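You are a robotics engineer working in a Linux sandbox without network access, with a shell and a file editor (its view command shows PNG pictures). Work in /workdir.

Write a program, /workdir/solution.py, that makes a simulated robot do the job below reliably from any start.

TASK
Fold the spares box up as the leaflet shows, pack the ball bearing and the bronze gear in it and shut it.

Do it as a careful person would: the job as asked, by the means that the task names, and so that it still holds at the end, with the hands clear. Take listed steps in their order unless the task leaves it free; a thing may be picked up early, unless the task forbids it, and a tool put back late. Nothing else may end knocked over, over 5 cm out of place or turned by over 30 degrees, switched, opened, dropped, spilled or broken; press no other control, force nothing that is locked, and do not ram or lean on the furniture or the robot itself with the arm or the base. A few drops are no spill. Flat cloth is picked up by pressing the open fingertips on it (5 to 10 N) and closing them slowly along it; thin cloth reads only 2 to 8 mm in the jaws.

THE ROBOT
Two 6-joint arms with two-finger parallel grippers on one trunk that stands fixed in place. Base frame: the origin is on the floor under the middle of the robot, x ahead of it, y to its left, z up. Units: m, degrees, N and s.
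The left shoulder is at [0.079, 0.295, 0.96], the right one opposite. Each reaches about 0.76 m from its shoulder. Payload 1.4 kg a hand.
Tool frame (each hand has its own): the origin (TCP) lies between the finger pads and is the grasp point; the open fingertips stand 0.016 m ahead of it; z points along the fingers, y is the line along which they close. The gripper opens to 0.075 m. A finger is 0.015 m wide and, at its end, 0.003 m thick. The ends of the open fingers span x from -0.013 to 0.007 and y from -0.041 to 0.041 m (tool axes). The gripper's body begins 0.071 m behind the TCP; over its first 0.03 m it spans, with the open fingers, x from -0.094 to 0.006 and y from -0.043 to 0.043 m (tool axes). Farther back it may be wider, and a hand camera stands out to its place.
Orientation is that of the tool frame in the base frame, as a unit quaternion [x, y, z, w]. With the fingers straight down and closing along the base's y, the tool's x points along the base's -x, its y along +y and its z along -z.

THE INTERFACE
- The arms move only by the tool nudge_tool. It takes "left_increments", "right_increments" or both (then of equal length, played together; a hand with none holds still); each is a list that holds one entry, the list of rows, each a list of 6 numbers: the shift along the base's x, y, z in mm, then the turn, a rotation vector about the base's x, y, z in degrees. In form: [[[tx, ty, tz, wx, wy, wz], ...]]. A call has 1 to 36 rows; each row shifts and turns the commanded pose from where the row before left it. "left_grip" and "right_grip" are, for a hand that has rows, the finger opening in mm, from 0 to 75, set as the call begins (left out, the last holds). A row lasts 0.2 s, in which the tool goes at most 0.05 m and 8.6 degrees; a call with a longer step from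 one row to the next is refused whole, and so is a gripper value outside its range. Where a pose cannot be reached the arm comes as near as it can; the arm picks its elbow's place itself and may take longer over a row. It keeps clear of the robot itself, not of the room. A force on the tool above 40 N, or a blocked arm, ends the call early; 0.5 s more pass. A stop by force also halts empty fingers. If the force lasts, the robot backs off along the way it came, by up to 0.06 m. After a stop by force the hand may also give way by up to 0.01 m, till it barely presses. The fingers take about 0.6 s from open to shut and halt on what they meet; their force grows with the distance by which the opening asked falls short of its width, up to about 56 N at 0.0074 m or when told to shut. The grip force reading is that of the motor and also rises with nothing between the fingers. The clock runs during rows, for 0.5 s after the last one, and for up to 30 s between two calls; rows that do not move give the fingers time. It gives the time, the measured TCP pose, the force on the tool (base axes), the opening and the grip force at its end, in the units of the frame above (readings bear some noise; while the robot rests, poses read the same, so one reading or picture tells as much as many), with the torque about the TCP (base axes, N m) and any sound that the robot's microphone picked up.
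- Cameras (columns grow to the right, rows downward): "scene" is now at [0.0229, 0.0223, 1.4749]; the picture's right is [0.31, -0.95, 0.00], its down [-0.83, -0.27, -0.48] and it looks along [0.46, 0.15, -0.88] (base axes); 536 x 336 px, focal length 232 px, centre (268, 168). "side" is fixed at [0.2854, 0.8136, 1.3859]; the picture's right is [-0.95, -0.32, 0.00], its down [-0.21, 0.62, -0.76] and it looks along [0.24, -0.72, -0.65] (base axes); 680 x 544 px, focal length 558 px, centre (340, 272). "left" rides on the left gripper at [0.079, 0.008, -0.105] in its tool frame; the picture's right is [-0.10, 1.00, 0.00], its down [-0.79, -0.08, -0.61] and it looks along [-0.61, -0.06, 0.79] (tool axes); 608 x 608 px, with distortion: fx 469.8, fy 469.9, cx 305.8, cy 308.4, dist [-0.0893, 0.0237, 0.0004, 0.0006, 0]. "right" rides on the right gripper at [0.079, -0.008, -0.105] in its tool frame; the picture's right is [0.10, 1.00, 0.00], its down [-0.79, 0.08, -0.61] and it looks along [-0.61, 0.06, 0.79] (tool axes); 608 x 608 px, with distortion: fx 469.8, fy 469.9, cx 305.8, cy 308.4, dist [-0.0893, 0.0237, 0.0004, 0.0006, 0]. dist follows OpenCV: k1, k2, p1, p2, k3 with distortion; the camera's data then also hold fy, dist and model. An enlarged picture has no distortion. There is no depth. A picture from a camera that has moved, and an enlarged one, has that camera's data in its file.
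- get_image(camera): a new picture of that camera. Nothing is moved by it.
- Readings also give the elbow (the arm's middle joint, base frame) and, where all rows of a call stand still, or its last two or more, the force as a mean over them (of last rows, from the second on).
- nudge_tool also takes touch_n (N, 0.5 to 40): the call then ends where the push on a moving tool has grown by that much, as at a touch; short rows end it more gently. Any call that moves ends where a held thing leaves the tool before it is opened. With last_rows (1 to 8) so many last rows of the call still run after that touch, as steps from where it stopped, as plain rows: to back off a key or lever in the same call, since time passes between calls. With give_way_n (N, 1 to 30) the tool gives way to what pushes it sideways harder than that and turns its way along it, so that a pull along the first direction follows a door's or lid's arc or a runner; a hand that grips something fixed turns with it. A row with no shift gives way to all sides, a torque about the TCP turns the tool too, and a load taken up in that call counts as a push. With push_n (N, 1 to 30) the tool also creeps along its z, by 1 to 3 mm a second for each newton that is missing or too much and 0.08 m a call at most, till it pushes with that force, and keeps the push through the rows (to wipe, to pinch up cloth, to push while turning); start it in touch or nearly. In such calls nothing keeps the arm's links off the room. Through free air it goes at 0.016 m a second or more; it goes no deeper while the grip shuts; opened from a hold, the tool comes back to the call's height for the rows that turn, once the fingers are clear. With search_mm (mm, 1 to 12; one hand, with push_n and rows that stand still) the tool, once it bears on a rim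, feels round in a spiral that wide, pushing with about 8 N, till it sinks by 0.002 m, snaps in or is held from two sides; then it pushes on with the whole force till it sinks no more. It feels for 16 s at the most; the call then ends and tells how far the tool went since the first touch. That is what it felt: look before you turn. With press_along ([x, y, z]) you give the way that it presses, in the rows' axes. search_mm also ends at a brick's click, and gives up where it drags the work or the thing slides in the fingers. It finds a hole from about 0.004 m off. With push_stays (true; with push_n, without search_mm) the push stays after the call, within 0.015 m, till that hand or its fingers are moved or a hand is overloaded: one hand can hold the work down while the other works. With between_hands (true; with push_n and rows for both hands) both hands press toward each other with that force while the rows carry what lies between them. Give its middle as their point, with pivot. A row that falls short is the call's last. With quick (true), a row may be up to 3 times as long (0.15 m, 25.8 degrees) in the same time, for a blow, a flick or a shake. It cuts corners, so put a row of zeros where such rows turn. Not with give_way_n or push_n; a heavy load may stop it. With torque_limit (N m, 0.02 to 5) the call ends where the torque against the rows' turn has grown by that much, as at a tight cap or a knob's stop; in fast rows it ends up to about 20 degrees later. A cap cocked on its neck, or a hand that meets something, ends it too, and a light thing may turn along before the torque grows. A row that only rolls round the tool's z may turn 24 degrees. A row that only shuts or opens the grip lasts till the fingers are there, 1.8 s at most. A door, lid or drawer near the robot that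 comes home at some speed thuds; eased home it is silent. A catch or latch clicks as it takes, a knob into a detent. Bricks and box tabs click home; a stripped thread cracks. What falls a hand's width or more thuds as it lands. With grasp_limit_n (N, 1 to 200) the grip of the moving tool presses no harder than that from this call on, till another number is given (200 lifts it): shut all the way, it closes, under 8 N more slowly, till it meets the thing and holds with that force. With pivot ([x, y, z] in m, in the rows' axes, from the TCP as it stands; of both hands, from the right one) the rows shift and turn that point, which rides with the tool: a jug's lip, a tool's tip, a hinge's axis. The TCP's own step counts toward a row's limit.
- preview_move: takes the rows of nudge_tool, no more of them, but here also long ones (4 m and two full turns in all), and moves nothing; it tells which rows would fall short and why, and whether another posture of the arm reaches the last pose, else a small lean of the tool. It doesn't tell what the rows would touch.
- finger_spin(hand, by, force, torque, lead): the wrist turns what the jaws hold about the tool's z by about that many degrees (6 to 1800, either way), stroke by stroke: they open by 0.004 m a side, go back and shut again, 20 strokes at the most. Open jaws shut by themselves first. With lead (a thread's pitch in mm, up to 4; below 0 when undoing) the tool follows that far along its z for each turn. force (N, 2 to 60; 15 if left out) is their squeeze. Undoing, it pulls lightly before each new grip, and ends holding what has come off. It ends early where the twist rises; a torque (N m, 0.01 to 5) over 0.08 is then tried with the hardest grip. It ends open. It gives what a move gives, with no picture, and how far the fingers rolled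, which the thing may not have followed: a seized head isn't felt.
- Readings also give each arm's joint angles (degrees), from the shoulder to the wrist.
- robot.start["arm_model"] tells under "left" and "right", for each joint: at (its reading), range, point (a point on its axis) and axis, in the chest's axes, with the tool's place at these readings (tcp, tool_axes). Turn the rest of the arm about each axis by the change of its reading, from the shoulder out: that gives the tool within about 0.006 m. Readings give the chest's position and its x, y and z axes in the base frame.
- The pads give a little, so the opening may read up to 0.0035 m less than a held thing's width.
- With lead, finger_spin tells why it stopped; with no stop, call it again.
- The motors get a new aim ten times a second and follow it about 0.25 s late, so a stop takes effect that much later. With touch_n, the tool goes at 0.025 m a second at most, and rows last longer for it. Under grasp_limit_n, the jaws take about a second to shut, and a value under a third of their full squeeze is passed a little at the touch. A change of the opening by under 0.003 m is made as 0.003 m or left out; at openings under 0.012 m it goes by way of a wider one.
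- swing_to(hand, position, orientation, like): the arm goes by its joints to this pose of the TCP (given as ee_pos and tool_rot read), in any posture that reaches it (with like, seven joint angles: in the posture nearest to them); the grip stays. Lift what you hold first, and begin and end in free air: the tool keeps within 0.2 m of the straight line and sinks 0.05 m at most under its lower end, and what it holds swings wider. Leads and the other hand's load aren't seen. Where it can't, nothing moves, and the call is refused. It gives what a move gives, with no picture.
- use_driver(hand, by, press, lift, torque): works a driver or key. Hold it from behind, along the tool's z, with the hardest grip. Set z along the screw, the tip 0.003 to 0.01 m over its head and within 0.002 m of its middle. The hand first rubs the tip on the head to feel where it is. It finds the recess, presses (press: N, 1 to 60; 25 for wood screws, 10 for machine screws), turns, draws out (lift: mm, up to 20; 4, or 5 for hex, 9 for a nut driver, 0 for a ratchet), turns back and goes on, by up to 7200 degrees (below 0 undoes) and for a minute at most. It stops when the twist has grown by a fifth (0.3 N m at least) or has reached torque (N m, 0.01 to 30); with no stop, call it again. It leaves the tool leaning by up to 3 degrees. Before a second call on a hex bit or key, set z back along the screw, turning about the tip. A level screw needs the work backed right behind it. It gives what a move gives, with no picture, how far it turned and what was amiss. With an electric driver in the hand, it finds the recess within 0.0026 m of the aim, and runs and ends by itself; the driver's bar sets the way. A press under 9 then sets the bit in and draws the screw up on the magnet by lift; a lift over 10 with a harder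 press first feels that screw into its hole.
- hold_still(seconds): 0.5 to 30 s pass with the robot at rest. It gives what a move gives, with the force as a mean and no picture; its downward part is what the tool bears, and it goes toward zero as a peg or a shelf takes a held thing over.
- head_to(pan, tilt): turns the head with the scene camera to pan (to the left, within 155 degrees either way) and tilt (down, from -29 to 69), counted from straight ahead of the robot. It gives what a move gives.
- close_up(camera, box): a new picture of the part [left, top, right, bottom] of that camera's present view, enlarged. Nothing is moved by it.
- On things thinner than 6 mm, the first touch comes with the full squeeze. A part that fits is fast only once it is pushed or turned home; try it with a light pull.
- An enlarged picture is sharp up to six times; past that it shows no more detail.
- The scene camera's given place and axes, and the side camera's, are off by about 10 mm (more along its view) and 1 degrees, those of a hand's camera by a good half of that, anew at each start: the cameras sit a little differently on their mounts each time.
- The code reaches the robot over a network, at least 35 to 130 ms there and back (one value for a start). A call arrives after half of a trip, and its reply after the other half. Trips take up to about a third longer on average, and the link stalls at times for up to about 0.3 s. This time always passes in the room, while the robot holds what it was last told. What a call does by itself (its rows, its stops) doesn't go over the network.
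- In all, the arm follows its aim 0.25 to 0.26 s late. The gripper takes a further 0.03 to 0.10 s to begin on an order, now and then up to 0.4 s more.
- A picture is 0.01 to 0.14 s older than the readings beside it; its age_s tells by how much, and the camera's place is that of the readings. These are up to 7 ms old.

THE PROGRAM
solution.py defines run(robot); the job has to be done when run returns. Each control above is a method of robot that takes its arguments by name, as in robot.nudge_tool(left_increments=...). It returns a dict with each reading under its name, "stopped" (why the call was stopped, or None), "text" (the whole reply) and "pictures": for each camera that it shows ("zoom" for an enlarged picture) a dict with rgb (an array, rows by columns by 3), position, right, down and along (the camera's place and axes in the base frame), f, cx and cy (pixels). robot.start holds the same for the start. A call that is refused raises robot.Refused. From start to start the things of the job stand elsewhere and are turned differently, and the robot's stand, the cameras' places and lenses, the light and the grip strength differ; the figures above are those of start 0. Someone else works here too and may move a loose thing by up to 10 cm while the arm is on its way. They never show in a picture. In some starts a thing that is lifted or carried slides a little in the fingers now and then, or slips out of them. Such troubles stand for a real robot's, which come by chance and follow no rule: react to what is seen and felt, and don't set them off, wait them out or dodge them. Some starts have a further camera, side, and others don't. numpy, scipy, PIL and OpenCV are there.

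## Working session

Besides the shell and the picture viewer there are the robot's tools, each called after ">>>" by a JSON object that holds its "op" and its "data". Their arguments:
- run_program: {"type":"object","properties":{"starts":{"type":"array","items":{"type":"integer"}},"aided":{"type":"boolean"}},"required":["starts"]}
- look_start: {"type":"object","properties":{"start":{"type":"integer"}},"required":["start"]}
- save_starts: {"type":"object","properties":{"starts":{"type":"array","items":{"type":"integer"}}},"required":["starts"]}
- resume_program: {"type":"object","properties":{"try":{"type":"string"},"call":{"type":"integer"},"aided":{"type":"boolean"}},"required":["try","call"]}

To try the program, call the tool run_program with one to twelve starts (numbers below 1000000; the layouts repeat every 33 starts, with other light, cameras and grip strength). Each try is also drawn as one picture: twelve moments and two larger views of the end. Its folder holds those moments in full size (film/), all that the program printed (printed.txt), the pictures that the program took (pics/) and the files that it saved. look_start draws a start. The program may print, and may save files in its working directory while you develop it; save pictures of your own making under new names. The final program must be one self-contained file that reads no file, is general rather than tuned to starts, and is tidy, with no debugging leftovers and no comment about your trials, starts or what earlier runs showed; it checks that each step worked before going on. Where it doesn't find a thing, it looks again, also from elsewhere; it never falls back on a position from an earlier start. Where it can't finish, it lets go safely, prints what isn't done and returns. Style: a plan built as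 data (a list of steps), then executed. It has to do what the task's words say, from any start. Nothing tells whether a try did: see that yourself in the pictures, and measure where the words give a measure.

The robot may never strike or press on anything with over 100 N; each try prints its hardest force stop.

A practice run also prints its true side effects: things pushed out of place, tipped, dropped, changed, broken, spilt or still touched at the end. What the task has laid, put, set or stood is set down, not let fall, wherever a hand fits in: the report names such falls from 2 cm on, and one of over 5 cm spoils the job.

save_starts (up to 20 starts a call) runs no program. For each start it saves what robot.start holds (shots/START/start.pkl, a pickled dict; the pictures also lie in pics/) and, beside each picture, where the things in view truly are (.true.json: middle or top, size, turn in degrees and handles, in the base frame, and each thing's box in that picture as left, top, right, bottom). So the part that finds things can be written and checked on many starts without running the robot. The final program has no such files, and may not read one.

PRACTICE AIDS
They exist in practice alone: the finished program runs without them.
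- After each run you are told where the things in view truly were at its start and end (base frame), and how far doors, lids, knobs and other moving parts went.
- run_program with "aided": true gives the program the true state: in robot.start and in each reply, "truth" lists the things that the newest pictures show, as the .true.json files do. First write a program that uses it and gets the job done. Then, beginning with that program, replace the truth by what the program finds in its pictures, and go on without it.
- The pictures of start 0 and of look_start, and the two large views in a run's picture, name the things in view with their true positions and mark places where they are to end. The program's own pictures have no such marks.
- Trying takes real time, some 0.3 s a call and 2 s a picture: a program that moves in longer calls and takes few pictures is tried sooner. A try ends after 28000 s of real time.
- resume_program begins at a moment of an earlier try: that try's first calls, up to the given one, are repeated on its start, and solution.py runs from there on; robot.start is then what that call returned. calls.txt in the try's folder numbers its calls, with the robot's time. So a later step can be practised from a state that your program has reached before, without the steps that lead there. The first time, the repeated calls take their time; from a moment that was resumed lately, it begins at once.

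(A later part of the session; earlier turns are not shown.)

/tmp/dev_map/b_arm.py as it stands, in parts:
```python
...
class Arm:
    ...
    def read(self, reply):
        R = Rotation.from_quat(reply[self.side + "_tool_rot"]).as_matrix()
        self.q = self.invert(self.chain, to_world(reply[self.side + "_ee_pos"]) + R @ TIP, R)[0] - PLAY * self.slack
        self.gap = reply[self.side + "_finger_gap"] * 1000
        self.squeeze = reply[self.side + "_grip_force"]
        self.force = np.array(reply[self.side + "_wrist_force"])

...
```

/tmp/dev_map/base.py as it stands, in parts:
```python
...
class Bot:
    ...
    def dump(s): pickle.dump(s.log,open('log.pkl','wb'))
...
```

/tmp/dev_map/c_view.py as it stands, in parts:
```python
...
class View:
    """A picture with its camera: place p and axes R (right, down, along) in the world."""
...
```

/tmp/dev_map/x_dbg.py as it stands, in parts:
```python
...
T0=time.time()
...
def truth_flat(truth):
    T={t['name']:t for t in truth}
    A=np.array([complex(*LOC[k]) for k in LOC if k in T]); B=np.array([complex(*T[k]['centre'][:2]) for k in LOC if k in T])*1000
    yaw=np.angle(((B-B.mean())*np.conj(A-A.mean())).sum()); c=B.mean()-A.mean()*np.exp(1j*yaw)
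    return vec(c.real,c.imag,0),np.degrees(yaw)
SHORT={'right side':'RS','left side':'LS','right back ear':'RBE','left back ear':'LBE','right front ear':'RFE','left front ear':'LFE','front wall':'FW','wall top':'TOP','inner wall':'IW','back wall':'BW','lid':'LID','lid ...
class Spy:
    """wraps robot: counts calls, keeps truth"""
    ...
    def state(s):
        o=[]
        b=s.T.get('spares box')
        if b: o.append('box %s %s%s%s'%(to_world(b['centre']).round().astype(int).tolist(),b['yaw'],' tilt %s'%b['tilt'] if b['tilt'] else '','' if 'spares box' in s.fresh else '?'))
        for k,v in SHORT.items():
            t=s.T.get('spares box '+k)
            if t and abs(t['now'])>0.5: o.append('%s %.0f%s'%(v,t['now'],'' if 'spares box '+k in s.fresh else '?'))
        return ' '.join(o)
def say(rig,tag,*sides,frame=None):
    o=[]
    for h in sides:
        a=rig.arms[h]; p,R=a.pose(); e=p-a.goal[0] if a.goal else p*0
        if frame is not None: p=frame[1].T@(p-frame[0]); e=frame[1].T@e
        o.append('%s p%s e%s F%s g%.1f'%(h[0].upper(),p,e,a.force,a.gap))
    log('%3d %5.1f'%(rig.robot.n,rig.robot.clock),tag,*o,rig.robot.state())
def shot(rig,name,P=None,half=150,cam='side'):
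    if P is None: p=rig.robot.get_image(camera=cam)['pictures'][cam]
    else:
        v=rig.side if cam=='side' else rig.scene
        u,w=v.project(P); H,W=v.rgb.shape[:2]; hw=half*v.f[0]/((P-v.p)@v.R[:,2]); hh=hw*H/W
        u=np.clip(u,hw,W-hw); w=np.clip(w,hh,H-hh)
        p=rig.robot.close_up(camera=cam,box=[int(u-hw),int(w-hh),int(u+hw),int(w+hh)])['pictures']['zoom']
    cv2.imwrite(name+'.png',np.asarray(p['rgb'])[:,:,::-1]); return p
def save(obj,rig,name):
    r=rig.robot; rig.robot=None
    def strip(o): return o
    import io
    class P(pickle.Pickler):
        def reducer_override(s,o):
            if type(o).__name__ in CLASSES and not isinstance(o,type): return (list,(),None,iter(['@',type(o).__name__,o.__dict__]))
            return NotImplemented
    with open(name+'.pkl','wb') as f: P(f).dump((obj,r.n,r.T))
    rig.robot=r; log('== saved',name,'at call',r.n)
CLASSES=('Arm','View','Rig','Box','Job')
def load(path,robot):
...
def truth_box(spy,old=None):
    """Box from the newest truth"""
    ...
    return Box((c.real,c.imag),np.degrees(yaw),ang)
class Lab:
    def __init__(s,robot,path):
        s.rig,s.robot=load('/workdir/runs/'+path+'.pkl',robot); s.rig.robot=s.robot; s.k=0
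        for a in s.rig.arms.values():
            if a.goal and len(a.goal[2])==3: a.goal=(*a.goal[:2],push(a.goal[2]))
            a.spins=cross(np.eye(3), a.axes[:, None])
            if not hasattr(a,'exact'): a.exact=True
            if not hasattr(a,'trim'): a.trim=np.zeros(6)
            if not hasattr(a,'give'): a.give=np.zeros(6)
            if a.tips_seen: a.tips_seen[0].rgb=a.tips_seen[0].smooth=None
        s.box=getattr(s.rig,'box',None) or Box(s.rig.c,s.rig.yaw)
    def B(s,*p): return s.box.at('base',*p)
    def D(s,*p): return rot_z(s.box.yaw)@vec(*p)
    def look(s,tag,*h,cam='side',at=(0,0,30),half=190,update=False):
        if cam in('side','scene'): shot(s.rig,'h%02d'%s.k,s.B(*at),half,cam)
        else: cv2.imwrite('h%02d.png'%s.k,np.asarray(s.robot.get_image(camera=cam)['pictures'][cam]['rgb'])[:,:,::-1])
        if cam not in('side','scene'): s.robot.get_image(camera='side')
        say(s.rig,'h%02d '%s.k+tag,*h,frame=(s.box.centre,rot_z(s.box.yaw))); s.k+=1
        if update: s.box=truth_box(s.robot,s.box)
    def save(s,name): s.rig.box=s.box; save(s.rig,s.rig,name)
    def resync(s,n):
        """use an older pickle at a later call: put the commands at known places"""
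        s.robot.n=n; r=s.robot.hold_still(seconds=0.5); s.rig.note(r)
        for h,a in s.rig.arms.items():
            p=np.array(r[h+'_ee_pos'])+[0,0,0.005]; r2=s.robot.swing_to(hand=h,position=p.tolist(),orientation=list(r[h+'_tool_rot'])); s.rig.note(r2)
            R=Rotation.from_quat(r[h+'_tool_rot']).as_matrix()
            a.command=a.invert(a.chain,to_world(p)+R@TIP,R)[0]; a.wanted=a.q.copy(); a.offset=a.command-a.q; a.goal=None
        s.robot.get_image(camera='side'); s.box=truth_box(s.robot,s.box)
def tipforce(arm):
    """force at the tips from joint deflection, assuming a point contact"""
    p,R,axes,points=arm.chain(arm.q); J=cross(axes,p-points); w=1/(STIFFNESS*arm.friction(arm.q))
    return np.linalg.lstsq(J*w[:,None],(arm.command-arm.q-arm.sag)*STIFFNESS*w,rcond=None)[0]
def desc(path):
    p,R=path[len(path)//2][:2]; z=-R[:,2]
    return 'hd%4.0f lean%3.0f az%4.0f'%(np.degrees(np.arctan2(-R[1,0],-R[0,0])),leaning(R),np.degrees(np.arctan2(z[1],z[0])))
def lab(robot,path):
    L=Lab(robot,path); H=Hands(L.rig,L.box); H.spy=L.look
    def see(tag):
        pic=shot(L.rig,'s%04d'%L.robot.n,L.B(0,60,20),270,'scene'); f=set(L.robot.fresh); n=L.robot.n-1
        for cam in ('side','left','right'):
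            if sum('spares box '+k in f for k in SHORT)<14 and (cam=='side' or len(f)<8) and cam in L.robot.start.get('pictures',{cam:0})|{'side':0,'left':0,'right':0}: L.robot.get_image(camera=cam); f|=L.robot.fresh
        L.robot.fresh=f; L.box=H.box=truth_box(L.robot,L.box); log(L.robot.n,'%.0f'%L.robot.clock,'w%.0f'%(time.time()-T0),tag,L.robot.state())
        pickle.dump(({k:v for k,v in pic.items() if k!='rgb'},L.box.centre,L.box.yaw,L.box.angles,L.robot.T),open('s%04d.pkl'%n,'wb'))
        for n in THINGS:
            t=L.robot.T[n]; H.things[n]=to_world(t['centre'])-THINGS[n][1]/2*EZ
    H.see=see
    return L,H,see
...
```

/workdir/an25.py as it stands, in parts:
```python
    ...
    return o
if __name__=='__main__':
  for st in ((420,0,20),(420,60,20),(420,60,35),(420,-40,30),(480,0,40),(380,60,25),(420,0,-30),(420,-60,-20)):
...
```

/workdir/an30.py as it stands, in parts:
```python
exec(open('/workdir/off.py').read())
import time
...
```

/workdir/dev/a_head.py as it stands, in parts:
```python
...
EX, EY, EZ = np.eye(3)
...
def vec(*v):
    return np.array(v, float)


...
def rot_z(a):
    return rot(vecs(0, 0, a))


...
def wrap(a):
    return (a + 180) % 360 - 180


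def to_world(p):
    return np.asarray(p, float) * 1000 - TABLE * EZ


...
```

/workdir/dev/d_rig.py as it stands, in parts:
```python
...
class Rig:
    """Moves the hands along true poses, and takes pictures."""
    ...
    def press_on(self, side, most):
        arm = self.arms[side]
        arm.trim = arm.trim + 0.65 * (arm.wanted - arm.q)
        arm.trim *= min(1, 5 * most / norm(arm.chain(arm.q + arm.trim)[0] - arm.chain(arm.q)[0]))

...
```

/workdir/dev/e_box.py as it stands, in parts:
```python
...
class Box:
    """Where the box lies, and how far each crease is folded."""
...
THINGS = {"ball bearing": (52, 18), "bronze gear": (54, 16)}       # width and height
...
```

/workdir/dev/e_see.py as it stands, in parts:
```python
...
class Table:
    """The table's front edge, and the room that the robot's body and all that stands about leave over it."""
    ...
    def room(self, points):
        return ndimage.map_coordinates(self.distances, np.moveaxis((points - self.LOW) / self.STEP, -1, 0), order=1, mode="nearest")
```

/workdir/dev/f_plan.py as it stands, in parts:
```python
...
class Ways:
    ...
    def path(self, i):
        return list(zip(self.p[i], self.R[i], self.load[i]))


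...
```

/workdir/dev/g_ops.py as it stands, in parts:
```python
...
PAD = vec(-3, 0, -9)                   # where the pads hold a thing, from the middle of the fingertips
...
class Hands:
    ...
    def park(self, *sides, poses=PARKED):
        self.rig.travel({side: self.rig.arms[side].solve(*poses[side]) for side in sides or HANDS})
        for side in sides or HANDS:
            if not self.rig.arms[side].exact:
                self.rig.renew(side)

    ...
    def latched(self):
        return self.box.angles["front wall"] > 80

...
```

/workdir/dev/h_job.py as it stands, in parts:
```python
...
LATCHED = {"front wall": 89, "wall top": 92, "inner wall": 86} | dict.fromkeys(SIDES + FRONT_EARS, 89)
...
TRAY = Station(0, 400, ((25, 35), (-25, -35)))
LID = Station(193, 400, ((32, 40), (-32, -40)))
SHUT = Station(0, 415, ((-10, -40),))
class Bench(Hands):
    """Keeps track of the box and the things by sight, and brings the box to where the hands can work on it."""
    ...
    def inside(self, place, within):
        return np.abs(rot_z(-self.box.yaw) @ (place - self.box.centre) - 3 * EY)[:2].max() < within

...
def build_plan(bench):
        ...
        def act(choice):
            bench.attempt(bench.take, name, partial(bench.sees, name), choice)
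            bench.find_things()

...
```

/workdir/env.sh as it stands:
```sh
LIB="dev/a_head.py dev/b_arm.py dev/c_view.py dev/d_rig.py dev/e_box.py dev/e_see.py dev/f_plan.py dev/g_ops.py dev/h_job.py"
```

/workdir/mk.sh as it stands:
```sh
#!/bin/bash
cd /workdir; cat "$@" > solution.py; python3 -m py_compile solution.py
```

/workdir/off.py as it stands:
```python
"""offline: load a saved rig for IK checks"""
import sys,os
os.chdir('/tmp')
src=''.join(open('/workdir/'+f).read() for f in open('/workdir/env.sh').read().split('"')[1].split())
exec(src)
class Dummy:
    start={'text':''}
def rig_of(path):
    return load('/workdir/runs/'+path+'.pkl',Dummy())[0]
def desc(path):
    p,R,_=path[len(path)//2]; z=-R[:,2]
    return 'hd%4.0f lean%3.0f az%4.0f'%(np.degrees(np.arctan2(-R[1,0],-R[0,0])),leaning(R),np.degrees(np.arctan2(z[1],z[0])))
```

```bash
cd /workdir; python3 - <<'E'
import re
s=open('dev/x_dbg.py').read()
a=s.index('def say(rig'); b=s.index('def shot(')
s=s[:a]+s[b:]
a=s.index('def shot('); b=s.index('def save(')
s=s[:a]+s[b:]
a=s.index('class Lab:'); b=s.index('def tipforce')
s=s[:a]+s[b:]
a=s.index('def lab('); b=s.index('DEBUG=0')
s=s[:a]+s[b:]
s=s.replace("CLASSES=('Arm','View','Rig','Box','Job')","CLASSES=('Arm','View','Rig','Box','Bench','Table')")
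s=s.replace("H.room(","H.table.room(")
s=s.replace("; log('== saved',name,'at call',r.n)","")
open('dev/x_dbg.py','w').write(s)
E
cat > dev/driver.py <<'E'


import traceback
RESUME=None; STOP=None; FILM=()
cv2.setNumThreads(1)
def stamp(b): return '%4d %4.0f w%4.0f'%(b.rig.robot.n,b.rig.robot.clock,time.time()-T0)
def fn_name(f):
    a=''
    while hasattr(f,'func'): a=' '.join(SHORT.get(x,str(x)) for x in f.args if isinstance(x,(str,int,float))); f=f.func
    return f.__name__+' '+a
def compare(b,tag=''):
    spy=b.rig.robot; box=b.box; t=truth_box(spy) if spy.T else None
    o=['   box (%.0f %.0f %.0f)'%(*box.centre[:2],box.yaw)]
    if t: o.append('d(%.1f %.1f %.1f)'%(*(box.centre-t.centre)[:2],wrap(box.yaw-t.yaw)))
    tb=spy.T.get('spares box')
    if tb and tb['tilt']: o.append('TILT %s'%tb['tilt'])
    for k,v in SHORT.items():
        tr=spy.T.get('spares box '+k); a=box.angles[k]
        if tr:
            if (abs(tr['now'])>1.5 or abs(a)>1.5) and not (b.latched() and k in LATCHED and abs(tr['now']-a)<5): o.append('%s %.0f/%.0f%s%s'%(v,a,tr['now'],'' if 'spares box '+k in spy.fresh else '?','!' if abs(a-tr['now'])>8 else ''))
        elif abs(a)>1.5: o.append('%s %.0f'%(v,a))
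    log(stamp(b),*o,'ag %.2f'%b.agreement,tag)
def wrapm(cls,name):
    old=getattr(cls,name)
    def deco(f):
        setattr(cls,name,lambda s,*a,**k: f(old,s,*a,**k)); return f
    return deco
def snap(b,name,cam='side'):
    try: p=b.rig.robot.get_image(camera=cam)['pictures'][cam]
    except Exception: p=b.rig.robot.get_image(camera='scene')['pictures']['scene']
    cv2.imwrite(name+'.jpg',np.asarray(p['rgb'])[:,:,::-1])
@wrapm(Bench,'close_view')
def _(old,s,*boxes):
    r=old(s,*boxes); s.rig.robot.view=r; return r
@wrapm(Bench,'look')
def _(old,s,expected,*a,**k):
    t=time.process_time(); spy=s.rig.robot; before=s.box
    try: old(s,expected,*a,**k)
    finally:
        compare(s,'%.1fs'%(time.process_time()-t)); v=spy.view[0]; tb=truth_box(spy) if spy.T else None
        cv2.imwrite('v%04d.png'%spy.n,v.rgb[:,:,::-1]); desc_=lambda b: b and (b.centre,b.yaw,b.angles)
        pickle.dump(({k:x for k,x in v.__dict__.items() if k not in('rgb','smooth')},desc_(before),desc_(expected),desc_(s.box),desc_(tb),s.things),open('v%04d.pkl'%spy.n,'wb'))
@wrapm(Bench,'find_things')
def _(old,s,*a,**k):
    old(s,*a,**k); T=s.rig.robot.T
    log(stamp(s),'   things',*['%s %s'%(n[-4:],p.round())+(' d%s'%(p-to_world(T[n]['centre'])+THINGS[n][1]/2*EZ).round() if n in T else '') for n,p in s.things.items()])
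@wrapm(Bench,'locate_head')
def _(old,s):
    r=old(s); compare(s,'head %s'%r); return r
@wrapm(Bench,'calibrate')
def _(old,s,*a):
    old(s,*a); log(stamp(s),'   sightings',[(len(a.sightings),a.tips_seen is not None) for a in s.rig.arms.values()],'front %.0f'%s.table.front)
@wrapm(Bench,'best_place')
def _(old,s,station,plan):
    t=time.process_time(); r=old(s,station,plan); log(stamp(s),'   place %.2f (%.0f %.0f %.0f) %.0fs'%(r[0],*r[1].centre[:2],r[1].yaw,time.process_time()-t)); return r
@wrapm(Bench,'attempt')
def _(old,s,act,*a):
    def f(*a):
        c=a[-1]
        if c.side: log(stamp(s),'  >',fn_name(act),'%.2f'%c.score,c.side[0].upper(),desc(c.path),'' if c.second is None else c.second if np.isscalar(c.second) else '| '+desc(c.second))
        try: act(*a)
        except Failed as e:
            log(stamp(s),'   TROUBLE',e,[(x.name,x.lineno) for x in traceback.extract_tb(e.__traceback__) if x.name not in('f','<lambda>','go','move','send','stopped')]); snap(s,'t%04d'%s.rig.robot.n); raise
    old(s,f,*a)
_execute=execute
def execute(bench,step,*a):
    if not step.done(): log(stamp(bench),'==',step.title)
    r=_execute(bench,step,*a)
    if not r: log(stamp(bench),'NOT DONE',step.title)
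    return r
def keep(bench,k):
    views=[v for v in [bench.rig.scene]+[a.tips_seen[0] for a in bench.rig.arms.values() if a.tips_seen] if v]
    for v in views[1:]: v.rgb=v.smooth=None
    st,rp=bench.station,bench.rig.reply; bench.station=st and tuple(st); bench.rig.reply=None
    save((bench,k),bench.rig,'k%04d'%bench.rig.robot.n); bench.station,bench.rig.reply=st,rp
def run(robot):
    log('wall',time.strftime('%X'))
    if RESUME:
        (bench,k),spy=load('/workdir/runs/'+RESUME+'.pkl',robot); bench.rig.robot=spy; bench.rig.reply=robot.start
        bench.station=next((s for s in(TRAY,LID,SHUT) if bench.station and s[0]==bench.station[0] and len(s[2])==len(bench.station[2])),None)
    else: bench,k=Bench(Rig(Spy(robot))),0
    plan=build_plan(bench)
    if isinstance(k,str): k=[s.title for s in plan].index(k)
    try:
        for step in plan[k:]:
            if STOP and STOP in step.title: break
            if not step.done(): keep(bench,step.title)
            if not execute(bench,step) and step.needed: break
        else: log('ALL DONE')
    except Exception: log(traceback.format_exc()[-1200:])
    keep(bench,step.title); snap(bench,'end'); log(stamp(bench),bench.rig.robot.state()); log('wall',time.strftime('%X'))
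E
cat > fake.py <<'E'
"""planning-only dry run: python3 fake.py start..."""
import os,sys; os.environ['OMP_NUM_THREADS']='1'; os.environ['OPENBLAS_NUM_THREADS']='1'
exec(open('/workdir/off.py').read()); exec(open('/workdir/dev/x_dbg.py').read())
import json
def log(*a): print(*a,flush=True)
class Fake:
    n=0; clock=0; T={}
    Refused=KeyError
    def __init__(s,n): s.start=pickle.load(open(f'/workdir/shots/{n}/start.pkl','rb'))
def send(s,commands,grips=None,**o):
    for side,g in (grips or {}).items(): s.arms[side].opening=g; s.arms[side].gap=g if g else 53 if s.holding else 0; s.arms[side].squeeze=10
    for side,c in commands.items(): a=s.arms[side]; a.command=c[-1]; a.q=a.wanted.copy()
    s.robot.n+=1; s.robot.clock+=0.5+0.2*len(c)
Rig.send=send; Rig.holding=False; Rig.settle=lambda *a,**k:None; Rig.hand_view=lambda *a:None
def wait(s,t): s.robot.clock+=t
Rig.wait=wait
def survey(s,pan):
    import glob
    T=[t for f in glob.glob(f'/workdir/shots/{N}/pics/*.true.json') for t in (lambda j: j if isinstance(j,list) else j['things'])(json.load(open(f)))]
    c,yaw=truth_flat(T); s.box=Box(c,yaw); T={t['name']:t for t in T}
    s.things={n:to_world(T[n]['centre'])*[1,1,0] for n in THINGS if n in T}
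    for n in THINGS: s.things.setdefault(n,vec(400+100*len(s.things),-380,0))
    v=View(s.rig.robot.start['pictures']['scene']); s.table=Table.__new__(Table)
    tp=[t for k,t in T.items() if 'table' in k or 'bench' in k]
    s.table.front=FRONT.get(N,280); cells=Table.LOW+10*np.stack(np.indices((100,140,50)),-1); x,y,z=np.moveaxis(cells,-1,0)
    filled=(x<175)&(z<145)|(x>800)
    s.table.distances=10*(ndimage.distance_transform_edt(~filled)-0.5); s.park()
    log('START',N,s.box.centre,'%.0f'%yaw,s.things)
FRONT={}
Bench.survey=survey
def look(s,e): s.box=e
Bench.look=look; Bench.find_things=lambda s:None; Bench.locate_head=lambda s:True
def calibrate(s,poses):
    for a in s.rig.arms.values(): a.sightings+=[0]*len(poses); a.tips_seen=(1,)
Bench.calibrate=calibrate; Bench.sees=lambda s,name,*a: s.things[name]
_take=Bench.take
def take(s,name,sees,c):
    s.rig.holding=True; _take(s,name,sees,c); s.rig.holding=False; p,R,_=c.path[-2]; s.things[name]=(p+R@PAD)*[1,1,0]
Bench.take=take
_slide=Bench.slide
def slide(s,c): _slide(s,c)
def look(s,e):
    for n,p in s.things.items():
        if s.inside(p,70): s.things[n]=e.centre+rot_z(e.yaw-s.box.yaw)@(p-s.box.centre)
    s.box=e
Bench.look=look
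_roll=Bench.roll
def roll(s,c): _roll(s,c); s.rig.clicks=2
Bench.roll=roll
def fn_name(f):
    a=''
    while hasattr(f,'func'): a=' '.join(SHORT.get(x,str(x)) for x in f.args if isinstance(x,(str,int,float))); f=f.func
    return f.__name__+' '+a
_att=Bench.attempt
def attempt(s,act,*a):
    c=a[-1]
    if c.side and fn_name(act)[:3]!='act': print('%s:%.2f%s'%(fn_name(act).strip().replace(' ','_')[:12],c.score,c.side[0].upper()),end=' ',flush=True)
    _att(s,act,*a)
Bench.attempt=attempt
_bp=Bench.best_place
def best_place(s,st,plan):
    t=time.time(); r=_bp(s,st,plan); print('\n [place %.2f (%.0f %.0f %.0f) %.0fs]'%(r[0],*r[1].centre[:2],r[1].yaw,time.time()-t),end=' '); return r
Bench.best_place=best_place
def dry(n):
    global N,B; N=n; t=time.time(); B=Bench(Rig(Fake(N)))
    for step in build_plan(B):
        if not execute(B,step) and step.needed: print('\nNOT DONE',step.title,B.box.centre,B.box.yaw,B.things); break
    print('\nsim %.0f s, calls %d, cpu %.0f'%(B.rig.robot.clock,B.rig.robot.n,time.time()-t))
if __name__=='__main__':
    for n in sys.argv[1:]: dry(int(n))
E
ls shots shots/0 shots/0/pics; head -c 600 shots/0/pics/*scene.true.json; time timeout 500 python3 fake.py 6
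```

```text
shots:
0
1
10
11
12
13
14
15
16
17
18
19
2
3
4
5
6
7
8
9

shots/0:
pics
start.pkl

shots/0/pics:
000_left.json
000_left.png
000_left.true.json
000_right.json
000_right.png
000_right.true.json
000_scene.json
000_scene.png
000_scene.true.json
000_side.json
000_side.png
000_side.true.json
{"time_s": 0.0, "things": [{"name": "spares box", "centre": [0.494, 0.295, 0.741], "size": [0.153, 0.153, 0.003], "yaw": -161.0, "tilt": 0, "foot_top_z": [0.74, 0.743], "box": [214, 116, 256, 150]}, {"name": "ball bearing", "centre": [0.482, -0.18, 0.749], "size": [0.052, 0.052, 0.018], "yaw": 113.0, "tilt": 0, "foot_top_z": [0.74, 0.758], "box": [354, 158, 371, 174]}, {"name": "spares box inside", "top": [0.495, 0.293, 0.743], "size": [0.126, 0.116], "yaw": -161.0}, {"name": "bronze gear", "centre": [0.612, -0.104, 0.748], "size": [0.054, 0.054, 0.016], "yaw": 145.0, "tilt": 0, "foot_top_z": START 6 [448.5  43.9   0. ] -16 {'ball bearing': array([ 580., -178.,    0.]), 'bronze gear': array([ 361., -182.,    0.])}
take:1.04R take:1.33R 
 [place 1.07 (400 -35 -25) 0s] slide:1.28L recalibrate:1.07R pinch_RS:1.17R pinch_RS:1.17R fold_RS_147_:0.96R pinch_LS:1.07R pinch_LS:1.07R fold_LS_147_:0.87L pinch_IW:0.86R pinch_IW:0.78R fold_ear:0.70R fold_ear:0.96R fold_ear:1.08L 
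 [place 0.93 (400 35 25) 1s] slide:1.28R fold_ear:0.93L fold_RS_97_1:1.02L fold_LS_97_1:1.02R roll:0.81R 
 [place 1.17 (482 -140 25) 0s] slide:1.28R pinch_RW:1.17L pinch_RW:1.17L fold_RW_160_:1.02L pinch_LW:1.08L pinch_LW:1.08L fold_LW_160_:0.81R pinch_FLAP:0.94R pinch_FLAP:0.94R pinch_FLAP:0.94R fold_FLAP_11:1.02L 
 [place 1.00 (415 -105 -12) 4s] slide:1.28R lift_lid:1.00L take:1.30R take:1.18R shut:1.06L 
sim 1336 s, calls 534, cpu 25<string>:578: RuntimeWarning: divide by zero encountered in scalar divide

real	0m25.639s
user	0m23.784s
sys	0m1.749s
```

```bash
cd /workdir; sed -i 's/5 \* most \/ norm(arm.chain(arm.q + arm.trim)\[0\] - arm.chain(arm.q)\[0\]))/5 * most \/ (norm(arm.chain(arm.q + arm.trim)[0] - arm.chain(arm.q)[0]) + 0.01))/' dev/d_rig.py
. ./env.sh; ./mk.sh $LIB dev/x_dbg.py dev/driver.py; nohup python3 fake.py 0 1 2 3 4 5 7 8 9 10 11 12 13 14 15 16 17 18 19 > /tmp/fake.txt 2>&1 &
sleep 60; cat /tmp/fake.txt
```

```text
START 0 [494.  294.8   0. ] -161 {'ball bearing': array([ 482., -180.,    0.]), 'bronze gear': array([ 612., -104.,    0.])}
take:1.33R take:0.89R 
 [place 1.07 (400 35 205) 0s] slide:1.28L recalibrate:1.07L pinch_RS:1.07L pinch_RS:1.07L fold_RS_147_:1.02R pinch_LS:1.17L pinch_LS:1.17L fold_LS_147_:1.02L pinch_IW:0.86L pinch_IW:0.78L fold_ear:0.96L fold_ear:0.70L 
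 [place 0.93 (400 -35 155) 1s] slide:1.28L fold_ear:0.93R 
 [place 1.08 (400 35 205) 1s] slide:1.18R fold_ear:1.08R fold_RS_97_1:1.02R fold_LS_97_1:1.02L roll:0.97L 
 [place 1.08 (482 140 155) 0s] slide:1.28L pinch_RW:1.08R pinch_RW:1.08R fold_RW_160_:1.02L pinch_LW:1.17R pinch_LW:1.17R fold_LW_160_:0.97R pinch_FLAP:0.94L pinch_FLAP:0.94L pinch_FLAP:0.94L fold_FLAP_11:1.02R 
 [place 0.89 (415 105 192) 4s] slide:1.28L lift_lid:0.89R take:0.84R take:0.74R shut:1.13R 
sim 1362 s, calls 540, cpu 27
START 1 [374.8 263.    0. ] 155 {'ball bearing': array([ 359., -282.,    0.]), 'bronze gear': array([ 365., -162.,    0.])}
take:1.33R take:1.33R 
 [place 1.07 (400 -35 155) 0s] slide:1.28L recalibrate:1.07R pinch_RS:1.07R pinch_RS:1.07R fold_RS_147_:1.02L pinch_LS:1.17R pinch_LS:1.17R fold_LS_147_:1.02R pinch_IW:1.07L pinch_IW:1.06L fold_ear:0.72L fold_ear:1.08L fold_ear:0.93R 
 [place 1.08 (400 35 205) 1s] slide:1.18R fold_ear:1.08R fold_RS_97_1:1.02R fold_LS_97_1:0.93L roll:1.09L 
 [place 1.08 (482 140 155) 0s] slide:1.28L pinch_RW:1.08R pinch_RW:1.08R fold_RW_160_:0.98L pinch_LW:1.17R pinch_LW:1.17R fold_LW_160_:0.99R pinch_FLAP:0.94L pinch_FLAP:0.94L pinch_FLAP:0.94L fold_FLAP_11:1.02R 
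 [place 0.94 (415 105 192) 5s] slide:1.28L lift_lid:0.94R take:0.84R take:0.74R shut:1.13R 
sim 1346 s, calls 534, cpu 26
START 2 [451.3 112.9   0. ] 157 {'ball bearing': array([ 448., -307.,    0.]), 'bronze gear': array([ 318., -186.,    0.])}
take:1.33R take:1.33R 
 [place 1.07 (400 -35 155) 0s] slide:1.28L recalibrate:1.07R pinch_RS:1.07R pinch_RS:1.07R fold_RS_147_:0.91L pinch_LS:1.17R pinch_LS:1.17R fold_LS_147_:0.98R pinch_IW:1.06L pinch_IW:1.06L fold_ear:0.72L fold_ear:1.08L fold_ear:0.93R 
```

>>> {"op": "run_program", "data": {"starts": [0,2,6,19], "aided": true}}

```text
start 0: the program ran to its end; ended at 130 s after 88 calls; force stops 0; side effects: none; picture: runs/083_start0/film.png
truly, at the start (base frame, m): spares box middle [0.494, 0.295, 0.741], turned -161.0 degrees; ball bearing middle [0.482, -0.18, 0.749], turned 113.0 degrees; spares box inside top [0.495, 0.293, 0.743], turned -161.0 degrees; bronze gear middle [0.612, -0.104, 0.748], turned 145.0 degrees; spares box right side middle [0.4, 0.263, 0.741], turned to 0.0 degrees (shut 90.0, open 0.0); spares box right back ear middle [0.433, 0.169, 0.741], turned to 0.0 degrees (shut 90.0, open 0.0); spares box right front ear middle [0.367, 0.359, 0.741], turned to -0.0 degrees (shut 90.0, open 0.0); spares box back wall middle [0.526, 0.201, 0.741], turned to -0.0 degrees (shut 90.0, open 0.0); spares box right lid wing middle [0.474, 0.08, 0.741], turned to 0.0 degrees (shut 90.0, open 0.0); spares box front wall middle [0.462, 0.389, 0.741], turned to -0.0 degrees (shut 90.0, open 0.0); spares box wall top middle [0.453, 0.413, 0.741], turned to -0.0 degrees (shut 90.0, open 0.0); spares box lid middle [0.557, 0.112, 0.741], turned to 0.0 degrees (shut 90.0, open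 0.0); spares box inner wall middle [0.445, 0.437, 0.741], turned to 0.0 degrees (shut 90.0, open 0.0); spares box left side middle [0.588, 0.327, 0.741], turned to 0.0 degrees (shut 90.0, open 0.0); spares box left back ear middle [0.62, 0.234, 0.741], turned to 0.0 degrees (shut 90.0, open 0.0); spares box left front ear middle [0.554, 0.423, 0.741], turned to -0.0 degrees (shut 90.0, open 0.0)
truly, at the end (base frame, m): spares box middle [0.494, 0.295, 0.741], turned -161.0 degrees; ball bearing middle [0.336, -0.41, 0.749], turned 113.0 degrees; spares box inside top [0.495, 0.293, 0.743], turned -161.0 degrees; bronze gear middle [0.612, -0.104, 0.748], turned 145.0 degrees; spares box right front ear middle [0.367, 0.359, 0.741], turned to -0.0 degrees (shut 90.0, open 0.0); spares box right side middle [0.4, 0.263, 0.741], turned to 0.0 degrees (shut 90.0, open 0.0); spares box front wall middle [0.462, 0.389, 0.741], turned to -0.0 degrees (shut 90.0, open 0.0); spares box wall top middle [0.453, 0.413, 0.741], turned to -0.0 degrees (shut 90.0, open 0.0); spares box inner wall middle [0.445, 0.437, 0.741], turned to 0.0 degrees (shut 90.0, open 0.0); spares box right back ear middle [0.433, 0.169, 0.741], turned to 0.0 degrees (shut 90.0, open 0.0); spares box back wall middle [0.526, 0.201, 0.741], turned to -0.0 degrees (shut 90.0, open 0.0); spares box left front ear middle [0.554, 0.423, 0.741], turned to -0.0 degrees (shut 90.0, open 0.0); spares box right lid wing middle [0.474, 0.08, 0.741], turned to 0.0 degrees (shut 90.0, open 0.0); spares box left side middle [0.588, 0.327, 0.741], turned to 0.0 degrees (shut 90.0, open 0.0); spares box lid middle [0.557, 0.112, 0.741], turned to 0.0 degrees (shut 90.0, open 0.0); spares box left back ear middle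 [0.62, 0.234, 0.741], turned to 0.0 degrees (shut 90.0, open 0.0)
truly, parts that move: spares box right side turns from 90 (shut) to 0 (open) degrees: 0 at the start, 0 to 0 on the way, 0 at the end; spares box right back ear turns from 90 (shut) to 0 (open) degrees: 0 at the start, 0 to 0 on the way, 0 at the end; spares box right front ear turns from 90 (shut) to 0 (open) degrees: -0 at the start, -0 to -0 on the way, -0 at the end; spares box back wall turns from 90 (shut) to 0 (open) degrees: -0 at the start, -0 to -0 on the way, -0 at the end; spares box right lid wing turns from 90 (shut) to 0 (open) degrees: 0 at the start, 0 to 0 on the way, 0 at the end; spares box front wall turns from 90 (shut) to 0 (open) degrees: -0 at the start, -0 to -0 on the way, -0 at the end; spares box wall top turns from 90 (shut) to 0 (open) degrees: -0 at the start, -0 to -0 on the way, -0 at the end; spares box lid turns from 90 (shut) to 0 (open) degrees: 0 at the start, 0 to 0 on the way, 0 at the end
Trouble: a move was stopped: stopped in row 11 (right hand): the arm was blocked (forearm on something outside); the commanded pose is now the measured one
Trouble: the box cannot be made out

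start 2: the program ran to its end; ended at 2141 s after 894 calls; force stops 0; side effects: none; picture: runs/083_start2/film.png
truly, at the start (base frame, m): spares box middle [0.451, 0.113, 0.741], turned 157.0 degrees; ball bearing middle [0.448, -0.307, 0.749], turned -127.0 degrees; spares box inside top [0.451, 0.111, 0.743], turned 157.0 degrees; bronze gear middle [0.318, -0.186, 0.748], turned -140.0 degrees; priming bung middle [0.28, 0.605, 0.756], turned -90.0 degrees; black thumb nut middle [0.345, 0.573, 0.747], turned -90.0 degrees; pump vane middle [0.415, 0.568, 0.758], turned 0.0 degrees; black thumb nut middle [0.345, 0.635, 0.747], turned -90.0 degrees; pump vane middle [0.415, 0.61, 0.758], turned 0.0 degrees; spares box right front ear middle [0.399, 0.245, 0.741], turned to 0.0 degrees (shut 90.0, open 0.0); pump vane middle [0.49, 0.568, 0.758], turned 0.0 degrees; pump vane middle [0.415, 0.652, 0.758], turned 0.0 degrees; spares box lid flap middle [0.343, -0.148, 0.742], turned to -0.4 degrees (shut 90.0, open 0.0); pump vane middle [0.49, 0.652, 0.758], turned 0.0 degrees; spares box inner wall middle [0.509, 0.252, 0.741], turned to 0.0 degrees (shut 90.0, open 0.0); spares box right side middle [0.36, 0.151, 0.741], turned to -0.0 degrees (shut 90.0, open 0.0)
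truly, at the end (base frame, m): spares box middle [0.393, 0.01, 0.741], turned 171.0 degrees; ball bearing middle [0.334, -0.431, 0.749], turned -127.0 degrees; spares box inside top [0.393, 0.009, 0.743], turned 171.0 degrees; bronze gear middle [0.419, -0.392, 0.748], turned -141.0 degrees; spares box lid flap middle [0.348, -0.269, 0.742], turned to 0.0 degrees (shut 90.0, open 0.0); spares box right lid wing middle [0.274, -0.169, 0.742], turned to 0.0 degrees (shut 90.0, open 0.0); spares box lid middle [0.362, -0.181, 0.742], turned to -0.2 degrees (shut 90.0, open 0.0); spares box left lid wing middle [0.45, -0.198, 0.742], turned to 0.1 degrees (shut 90.0, open 0.0); spares box wall top middle [0.411, 0.119, 0.771], turned to 90.5 degrees (shut 90.0, open 0.0); spares box right front ear middle [0.355, 0.081, 0.764], turned to 109.4 degrees (shut 90.0, open 0.0); spares box inner wall middle [0.408, 0.1, 0.761], turned to 88.3 degrees (shut 90.0, open 0.0); black thumb nut middle [0.345, 0.573, 0.747], turned -90.0 degrees; spares box front wall middle [0.408, 0.104, 0.755], turned to 36.8 degrees (shut 90.0, open 0.0); spares box back wall middle [0.377, -0.088, 0.742], turned to 0.2 degrees (shut 90.0, open 0.0); priming bung middle [0.28, 0.605, 0.756], turned -90.0 degrees; spares box right back ear middle [0.332, -0.051, 0.764], turned to 95.5 degrees (shut 90.0, open 0.0)
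truly, parts that move: spares box right front ear turns from 90 (shut) to 0 (open) degrees: 0 at the start, -56.8 to 159.7 on the way, 109.4 at the end; spares box lid flap turns from 90 (shut) to 0 (open) degrees: -0.4 at the start, -0.4 to -0 on the way, 0 at the end; spares box inner wall turns from 90 (shut) to 0 (open) degrees: 0 at the start, -0.4 to 114.4 on the way, 88.3 at the end; spares box right side turns from 90 (shut) to 0 (open) degrees: -0 at the start, -0 to 154 on the way, 90.4 at the end; spares box wall top turns from 90 (shut) to 0 (open) degrees: 0 at the start, -0.6 to 132.8 on the way, 90.5 at the end; spares box front wall turns from 90 (shut) to 0 (open) degrees: 0 at the start, -0.9 to 90.8 on the way, 36.8 at the end; spares box right back ear turns from 90 (shut) to 0 (open) degrees: 0 at the start, -56.8 to 160.4 on the way, 95.5 at the end; spares box lid turns from 90 (shut) to 0 (open) degrees: 0.1 at the start, -0.3 to 0.1 on the way, -0.2 at the end
Trouble: something is in the way of the right hand
Trouble: a move was stopped: left hand out of reach, approached as far as the arm can: row 14 (row 14: the arm would meet the other arm; short by 0.014 m and 3.0 degrees)
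Trouble: a move was stopped: left hand out of reach, approached as far as the arm can: row 15 (row 15: the arm would meet the other arm; short by 0.02 m and 4.0 degrees)
Trouble: no way was found to bend the inner wall
Trouble: no way was found to roll the front wall over the ears

start 6: the program ran to its end; ended at 511 s after 255 calls; force stops 0; side effects: none; picture: runs/083_start6/film.png
truly, at the start (base frame, m): spares box middle [0.448, 0.044, 0.741], turned -16.0 degrees; ball bearing middle [0.58, -0.178, 0.749], turned -97.0 degrees; spares box inside top [0.449, 0.046, 0.743], turned -16.0 degrees; bronze gear middle [0.361, -0.182, 0.748], turned 30.0 degrees; spares box left side middle [0.353, 0.072, 0.741], turned to 0.0 degrees (shut 90.0, open 0.0); spares box left back ear middle [0.382, 0.167, 0.741], turned to 0.0 degrees (shut 90.0, open 0.0); spares box inner wall middle [0.406, -0.101, 0.741], turned to 0.0 degrees (shut 90.0, open 0.0); spares box left front ear middle [0.325, -0.026, 0.741], turned to -0.0 degrees (shut 90.0, open 0.0); spares box wall top middle [0.413, -0.076, 0.741], turned to -0.0 degrees (shut 90.0, open 0.0); spares box front wall middle [0.42, -0.051, 0.741], turned to -0.0 degrees (shut 90.0, open 0.0); spares box back wall middle [0.477, 0.139, 0.741], turned to -0.0 degrees (shut 90.0, open 0.0); spares box left lid wing middle [0.419, 0.257, 0.741], turned to 0.0 degrees (shut 90.0, open 0.0); spares box right front ear middle [0.515, -0.082, 0.741], turned to -0.0 degrees (shut 90.0, open 0.0); spares box lid middle [0.503, 0.229, 0.741], turned to 0.0 degrees (shut 90.0, open 0.0); spares box right side middle [0.544, 0.016, 0.741], turned to 0.0 degrees (shut 90.0, open 0.0); spares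 box right back ear middle [0.571, 0.111, 0.741], turned to 0.0 degrees (shut 90.0, open 0.0)
truly, at the end (base frame, m): spares box middle [0.415, -0.021, 0.741], turned -22.0 degrees; ball bearing middle [0.34, -0.429, 0.749], turned -96.0 degrees; spares box inside top [0.416, -0.02, 0.743], turned -22.0 degrees; bronze gear middle [0.429, -0.429, 0.748], turned 31.0 degrees; spares box inner wall middle [0.36, -0.162, 0.742], turned to -0.0 degrees (shut 90.0, open 0.0); spares box left lid wing middle [0.404, 0.194, 0.742], turned to 0.0 degrees (shut 90.0, open 0.0); spares box wall top middle [0.369, -0.138, 0.742], turned to -0.0 degrees (shut 90.0, open 0.0); spares box front wall middle [0.379, -0.114, 0.742], turned to 0.0 degrees (shut 90.0, open 0.0); spares box left back ear middle [0.359, 0.107, 0.742], turned to 0.2 degrees (shut 90.0, open 0.0); spares box lid flap middle [0.519, 0.242, 0.741], turned to 0.0 degrees (shut 90.0, open 0.0); spares box left front ear middle [0.286, -0.08, 0.742], turned to 0.0 degrees (shut 90.0, open 0.0); spares box right front ear middle [0.47, -0.152, 0.742], turned to 0.0 degrees (shut 90.0, open 0.0); priming bung middle [0.33, 0.605, 0.756], turned -90.0 degrees; spares box lid middle [0.486, 0.158, 0.742], turned to -0.0 degrees (shut 90.0, open 0.0); spares box back wall middle [0.452, 0.071, 0.742], turned to 0.0 degrees (shut 90.0, open 0.0); black thumb nut middle [0.395, 0.635, 0.747], turned -90.0 degrees
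truly, parts that move: spares box left side turns from 90 (shut) to 0 (open) degrees: 0 at the start, 0 to 0.2 on the way, 0.2 at the end; spares box left back ear turns from 90 (shut) to 0 (open) degrees: 0 at the start, 0 to 0.2 on the way, 0.2 at the end; spares box inner wall turns from 90 (shut) to 0 (open) degrees: 0 at the start, 0 to 0 on the way, -0 at the end; spares box left front ear turns from 90 (shut) to 0 (open) degrees: -0 at the start, -0 to -0 on the way, 0 at the end; spares box wall top turns from 90 (shut) to 0 (open) degrees: -0 at the start, -0 to -0 on the way, -0 at the end; spares box front wall turns from 90 (shut) to 0 (open) degrees: -0 at the start, -0 to -0 on the way, 0 at the end; spares box back wall turns from 90 (shut) to 0 (open) degrees: -0 at the start, -0 to 0.1 on the way, 0 at the end; spares box left lid wing turns from 90 (shut) to 0 (open) degrees: 0 at the start, 0 to 0 on the way, 0 at the end
Trouble: something is in the way of the right hand
Trouble: no way was found to sight the blank in the middle

start 19: the program ran to its end; ended at 1094 s after 409 calls; force stops 0; side effects: none; picture: runs/083_start19/film.png
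truly, at the start (base frame, m): spares box middle [0.454, 0.298, 0.741], turned 12.0 degrees; ball bearing middle [0.543, 0.03, 0.749], turned 1.0 degrees; spares box inside top [0.454, 0.299, 0.743], turned 12.0 degrees; bronze gear middle [0.404, -0.036, 0.748], turned -169.0 degrees; spares box left side middle [0.357, 0.276, 0.741], turned to 0.0 degrees (shut 90.0, open 0.0); spares box left back ear middle [0.336, 0.373, 0.741], turned to 0.0 degrees (shut 90.0, open 0.0); spares box left front ear middle [0.379, 0.177, 0.741], turned to -0.0 degrees (shut 90.0, open 0.0); spares box back wall middle [0.433, 0.395, 0.741], turned to -0.0 degrees (shut 90.0, open 0.0); spares box front wall middle [0.475, 0.201, 0.741], turned to -0.0 degrees (shut 90.0, open 0.0); spares box left lid wing middle [0.325, 0.47, 0.741], turned to 0.0 degrees (shut 90.0, open 0.0); spares box wall top middle [0.481, 0.175, 0.741], turned to -0.0 degrees (shut 90.0, open 0.0); spares box lid middle [0.413, 0.486, 0.741], turned to 0.0 degrees (shut 90.0, open 0.0); spares box inner wall middle [0.486, 0.15, 0.741], turned to 0.0 degrees (shut 90.0, open 0.0); spares box right side middle [0.551, 0.319, 0.741], turned to 0.0 degrees (shut 90.0, open 0.0); spares box right back ear middle [0.53, 0.415, 0.741], turned to 0.0 degrees (shut 90.0, open 0.0); spares box right front ear middle [0.573, 0.219, 0.741], turned to -0.0 degrees (shut 90.0, open 0.0)
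truly, at the end (base frame, m): spares box middle [0.409, 0.062, 0.741], turned 14.0 degrees; ball bearing middle [0.366, -0.402, 0.749], turned 1.0 degrees; spares box inside top [0.409, 0.064, 0.743], turned 14.0 degrees; bronze gear middle [0.457, -0.421, 0.748], turned -169.0 degrees; spares box lid flap middle [0.341, 0.337, 0.742], turned to 0.0 degrees (shut 90.0, open 0.0); spares box left lid wing middle [0.276, 0.231, 0.742], turned to 0.0 degrees (shut 90.0, open 0.0); spares box lid middle [0.363, 0.25, 0.742], turned to -0.1 degrees (shut 90.0, open 0.0); spares box right lid wing middle [0.448, 0.274, 0.742], turned to 0.1 degrees (shut 90.0, open 0.0); spares box left back ear middle [0.29, 0.134, 0.742], turned to 0.3 degrees (shut 90.0, open 0.0); spares box back wall middle [0.385, 0.159, 0.742], turned to 0.1 degrees (shut 90.0, open 0.0); spares box right back ear middle [0.481, 0.182, 0.746], turned to 0.2 degrees (shut 90.0, open 0.0); spares box left front ear middle [0.338, -0.06, 0.742], turned to 0.1 degrees (shut 90.0, open 0.0); spares box inner wall middle [0.446, -0.084, 0.742], turned to -0.0 degrees (shut 90.0, open 0.0); spares box wall top middle [0.44, -0.059, 0.742], turned to 0.1 degrees (shut 90.0, open 0.0); spares box left side middle [0.313, 0.038, 0.742], turned to 0.3 degrees (shut 90.0, open 0.0); spares box front wall middle [0.433, -0.034, 0.742], turned to 0.1 degrees (shut 90.0, open 0.0)
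truly, parts that move: spares box left side turns from 90 (shut) to 0 (open) degrees: 0 at the start, 0 to 0.3 on the way, 0.3 at the end; spares box left back ear turns from 90 (shut) to 0 (open) degrees: 0 at the start, 0 to 0.4 on the way, 0.3 at the end; spares box left front ear turns from 90 (shut) to 0 (open) degrees: -0 at the start, -0 to 0.3 on the way, 0.1 at the end; spares box back wall turns from 90 (shut) to 0 (open) degrees: -0 at the start, -0 to 0.2 on the way, 0.1 at the end; spares box front wall turns from 90 (shut) to 0 (open) degrees: -0 at the start, -0 to 0.1 on the way, 0.1 at the end; spares box left lid wing turns from 90 (shut) to 0 (open) degrees: 0 at the start, 0 to 0 on the way, 0 at the end; spares box wall top turns from 90 (shut) to 0 (open) degrees: -0 at the start, -0 to 0.2 on the way, 0.1 at the end; spares box lid turns from 90 (shut) to 0 (open) degrees: 0 at the start, -0.1 to 0 on the way, -0.1 at the end
Trouble: a move was stopped: stopped in row 10 (right hand): the arm was blocked; the commanded pose is now the measured one
```

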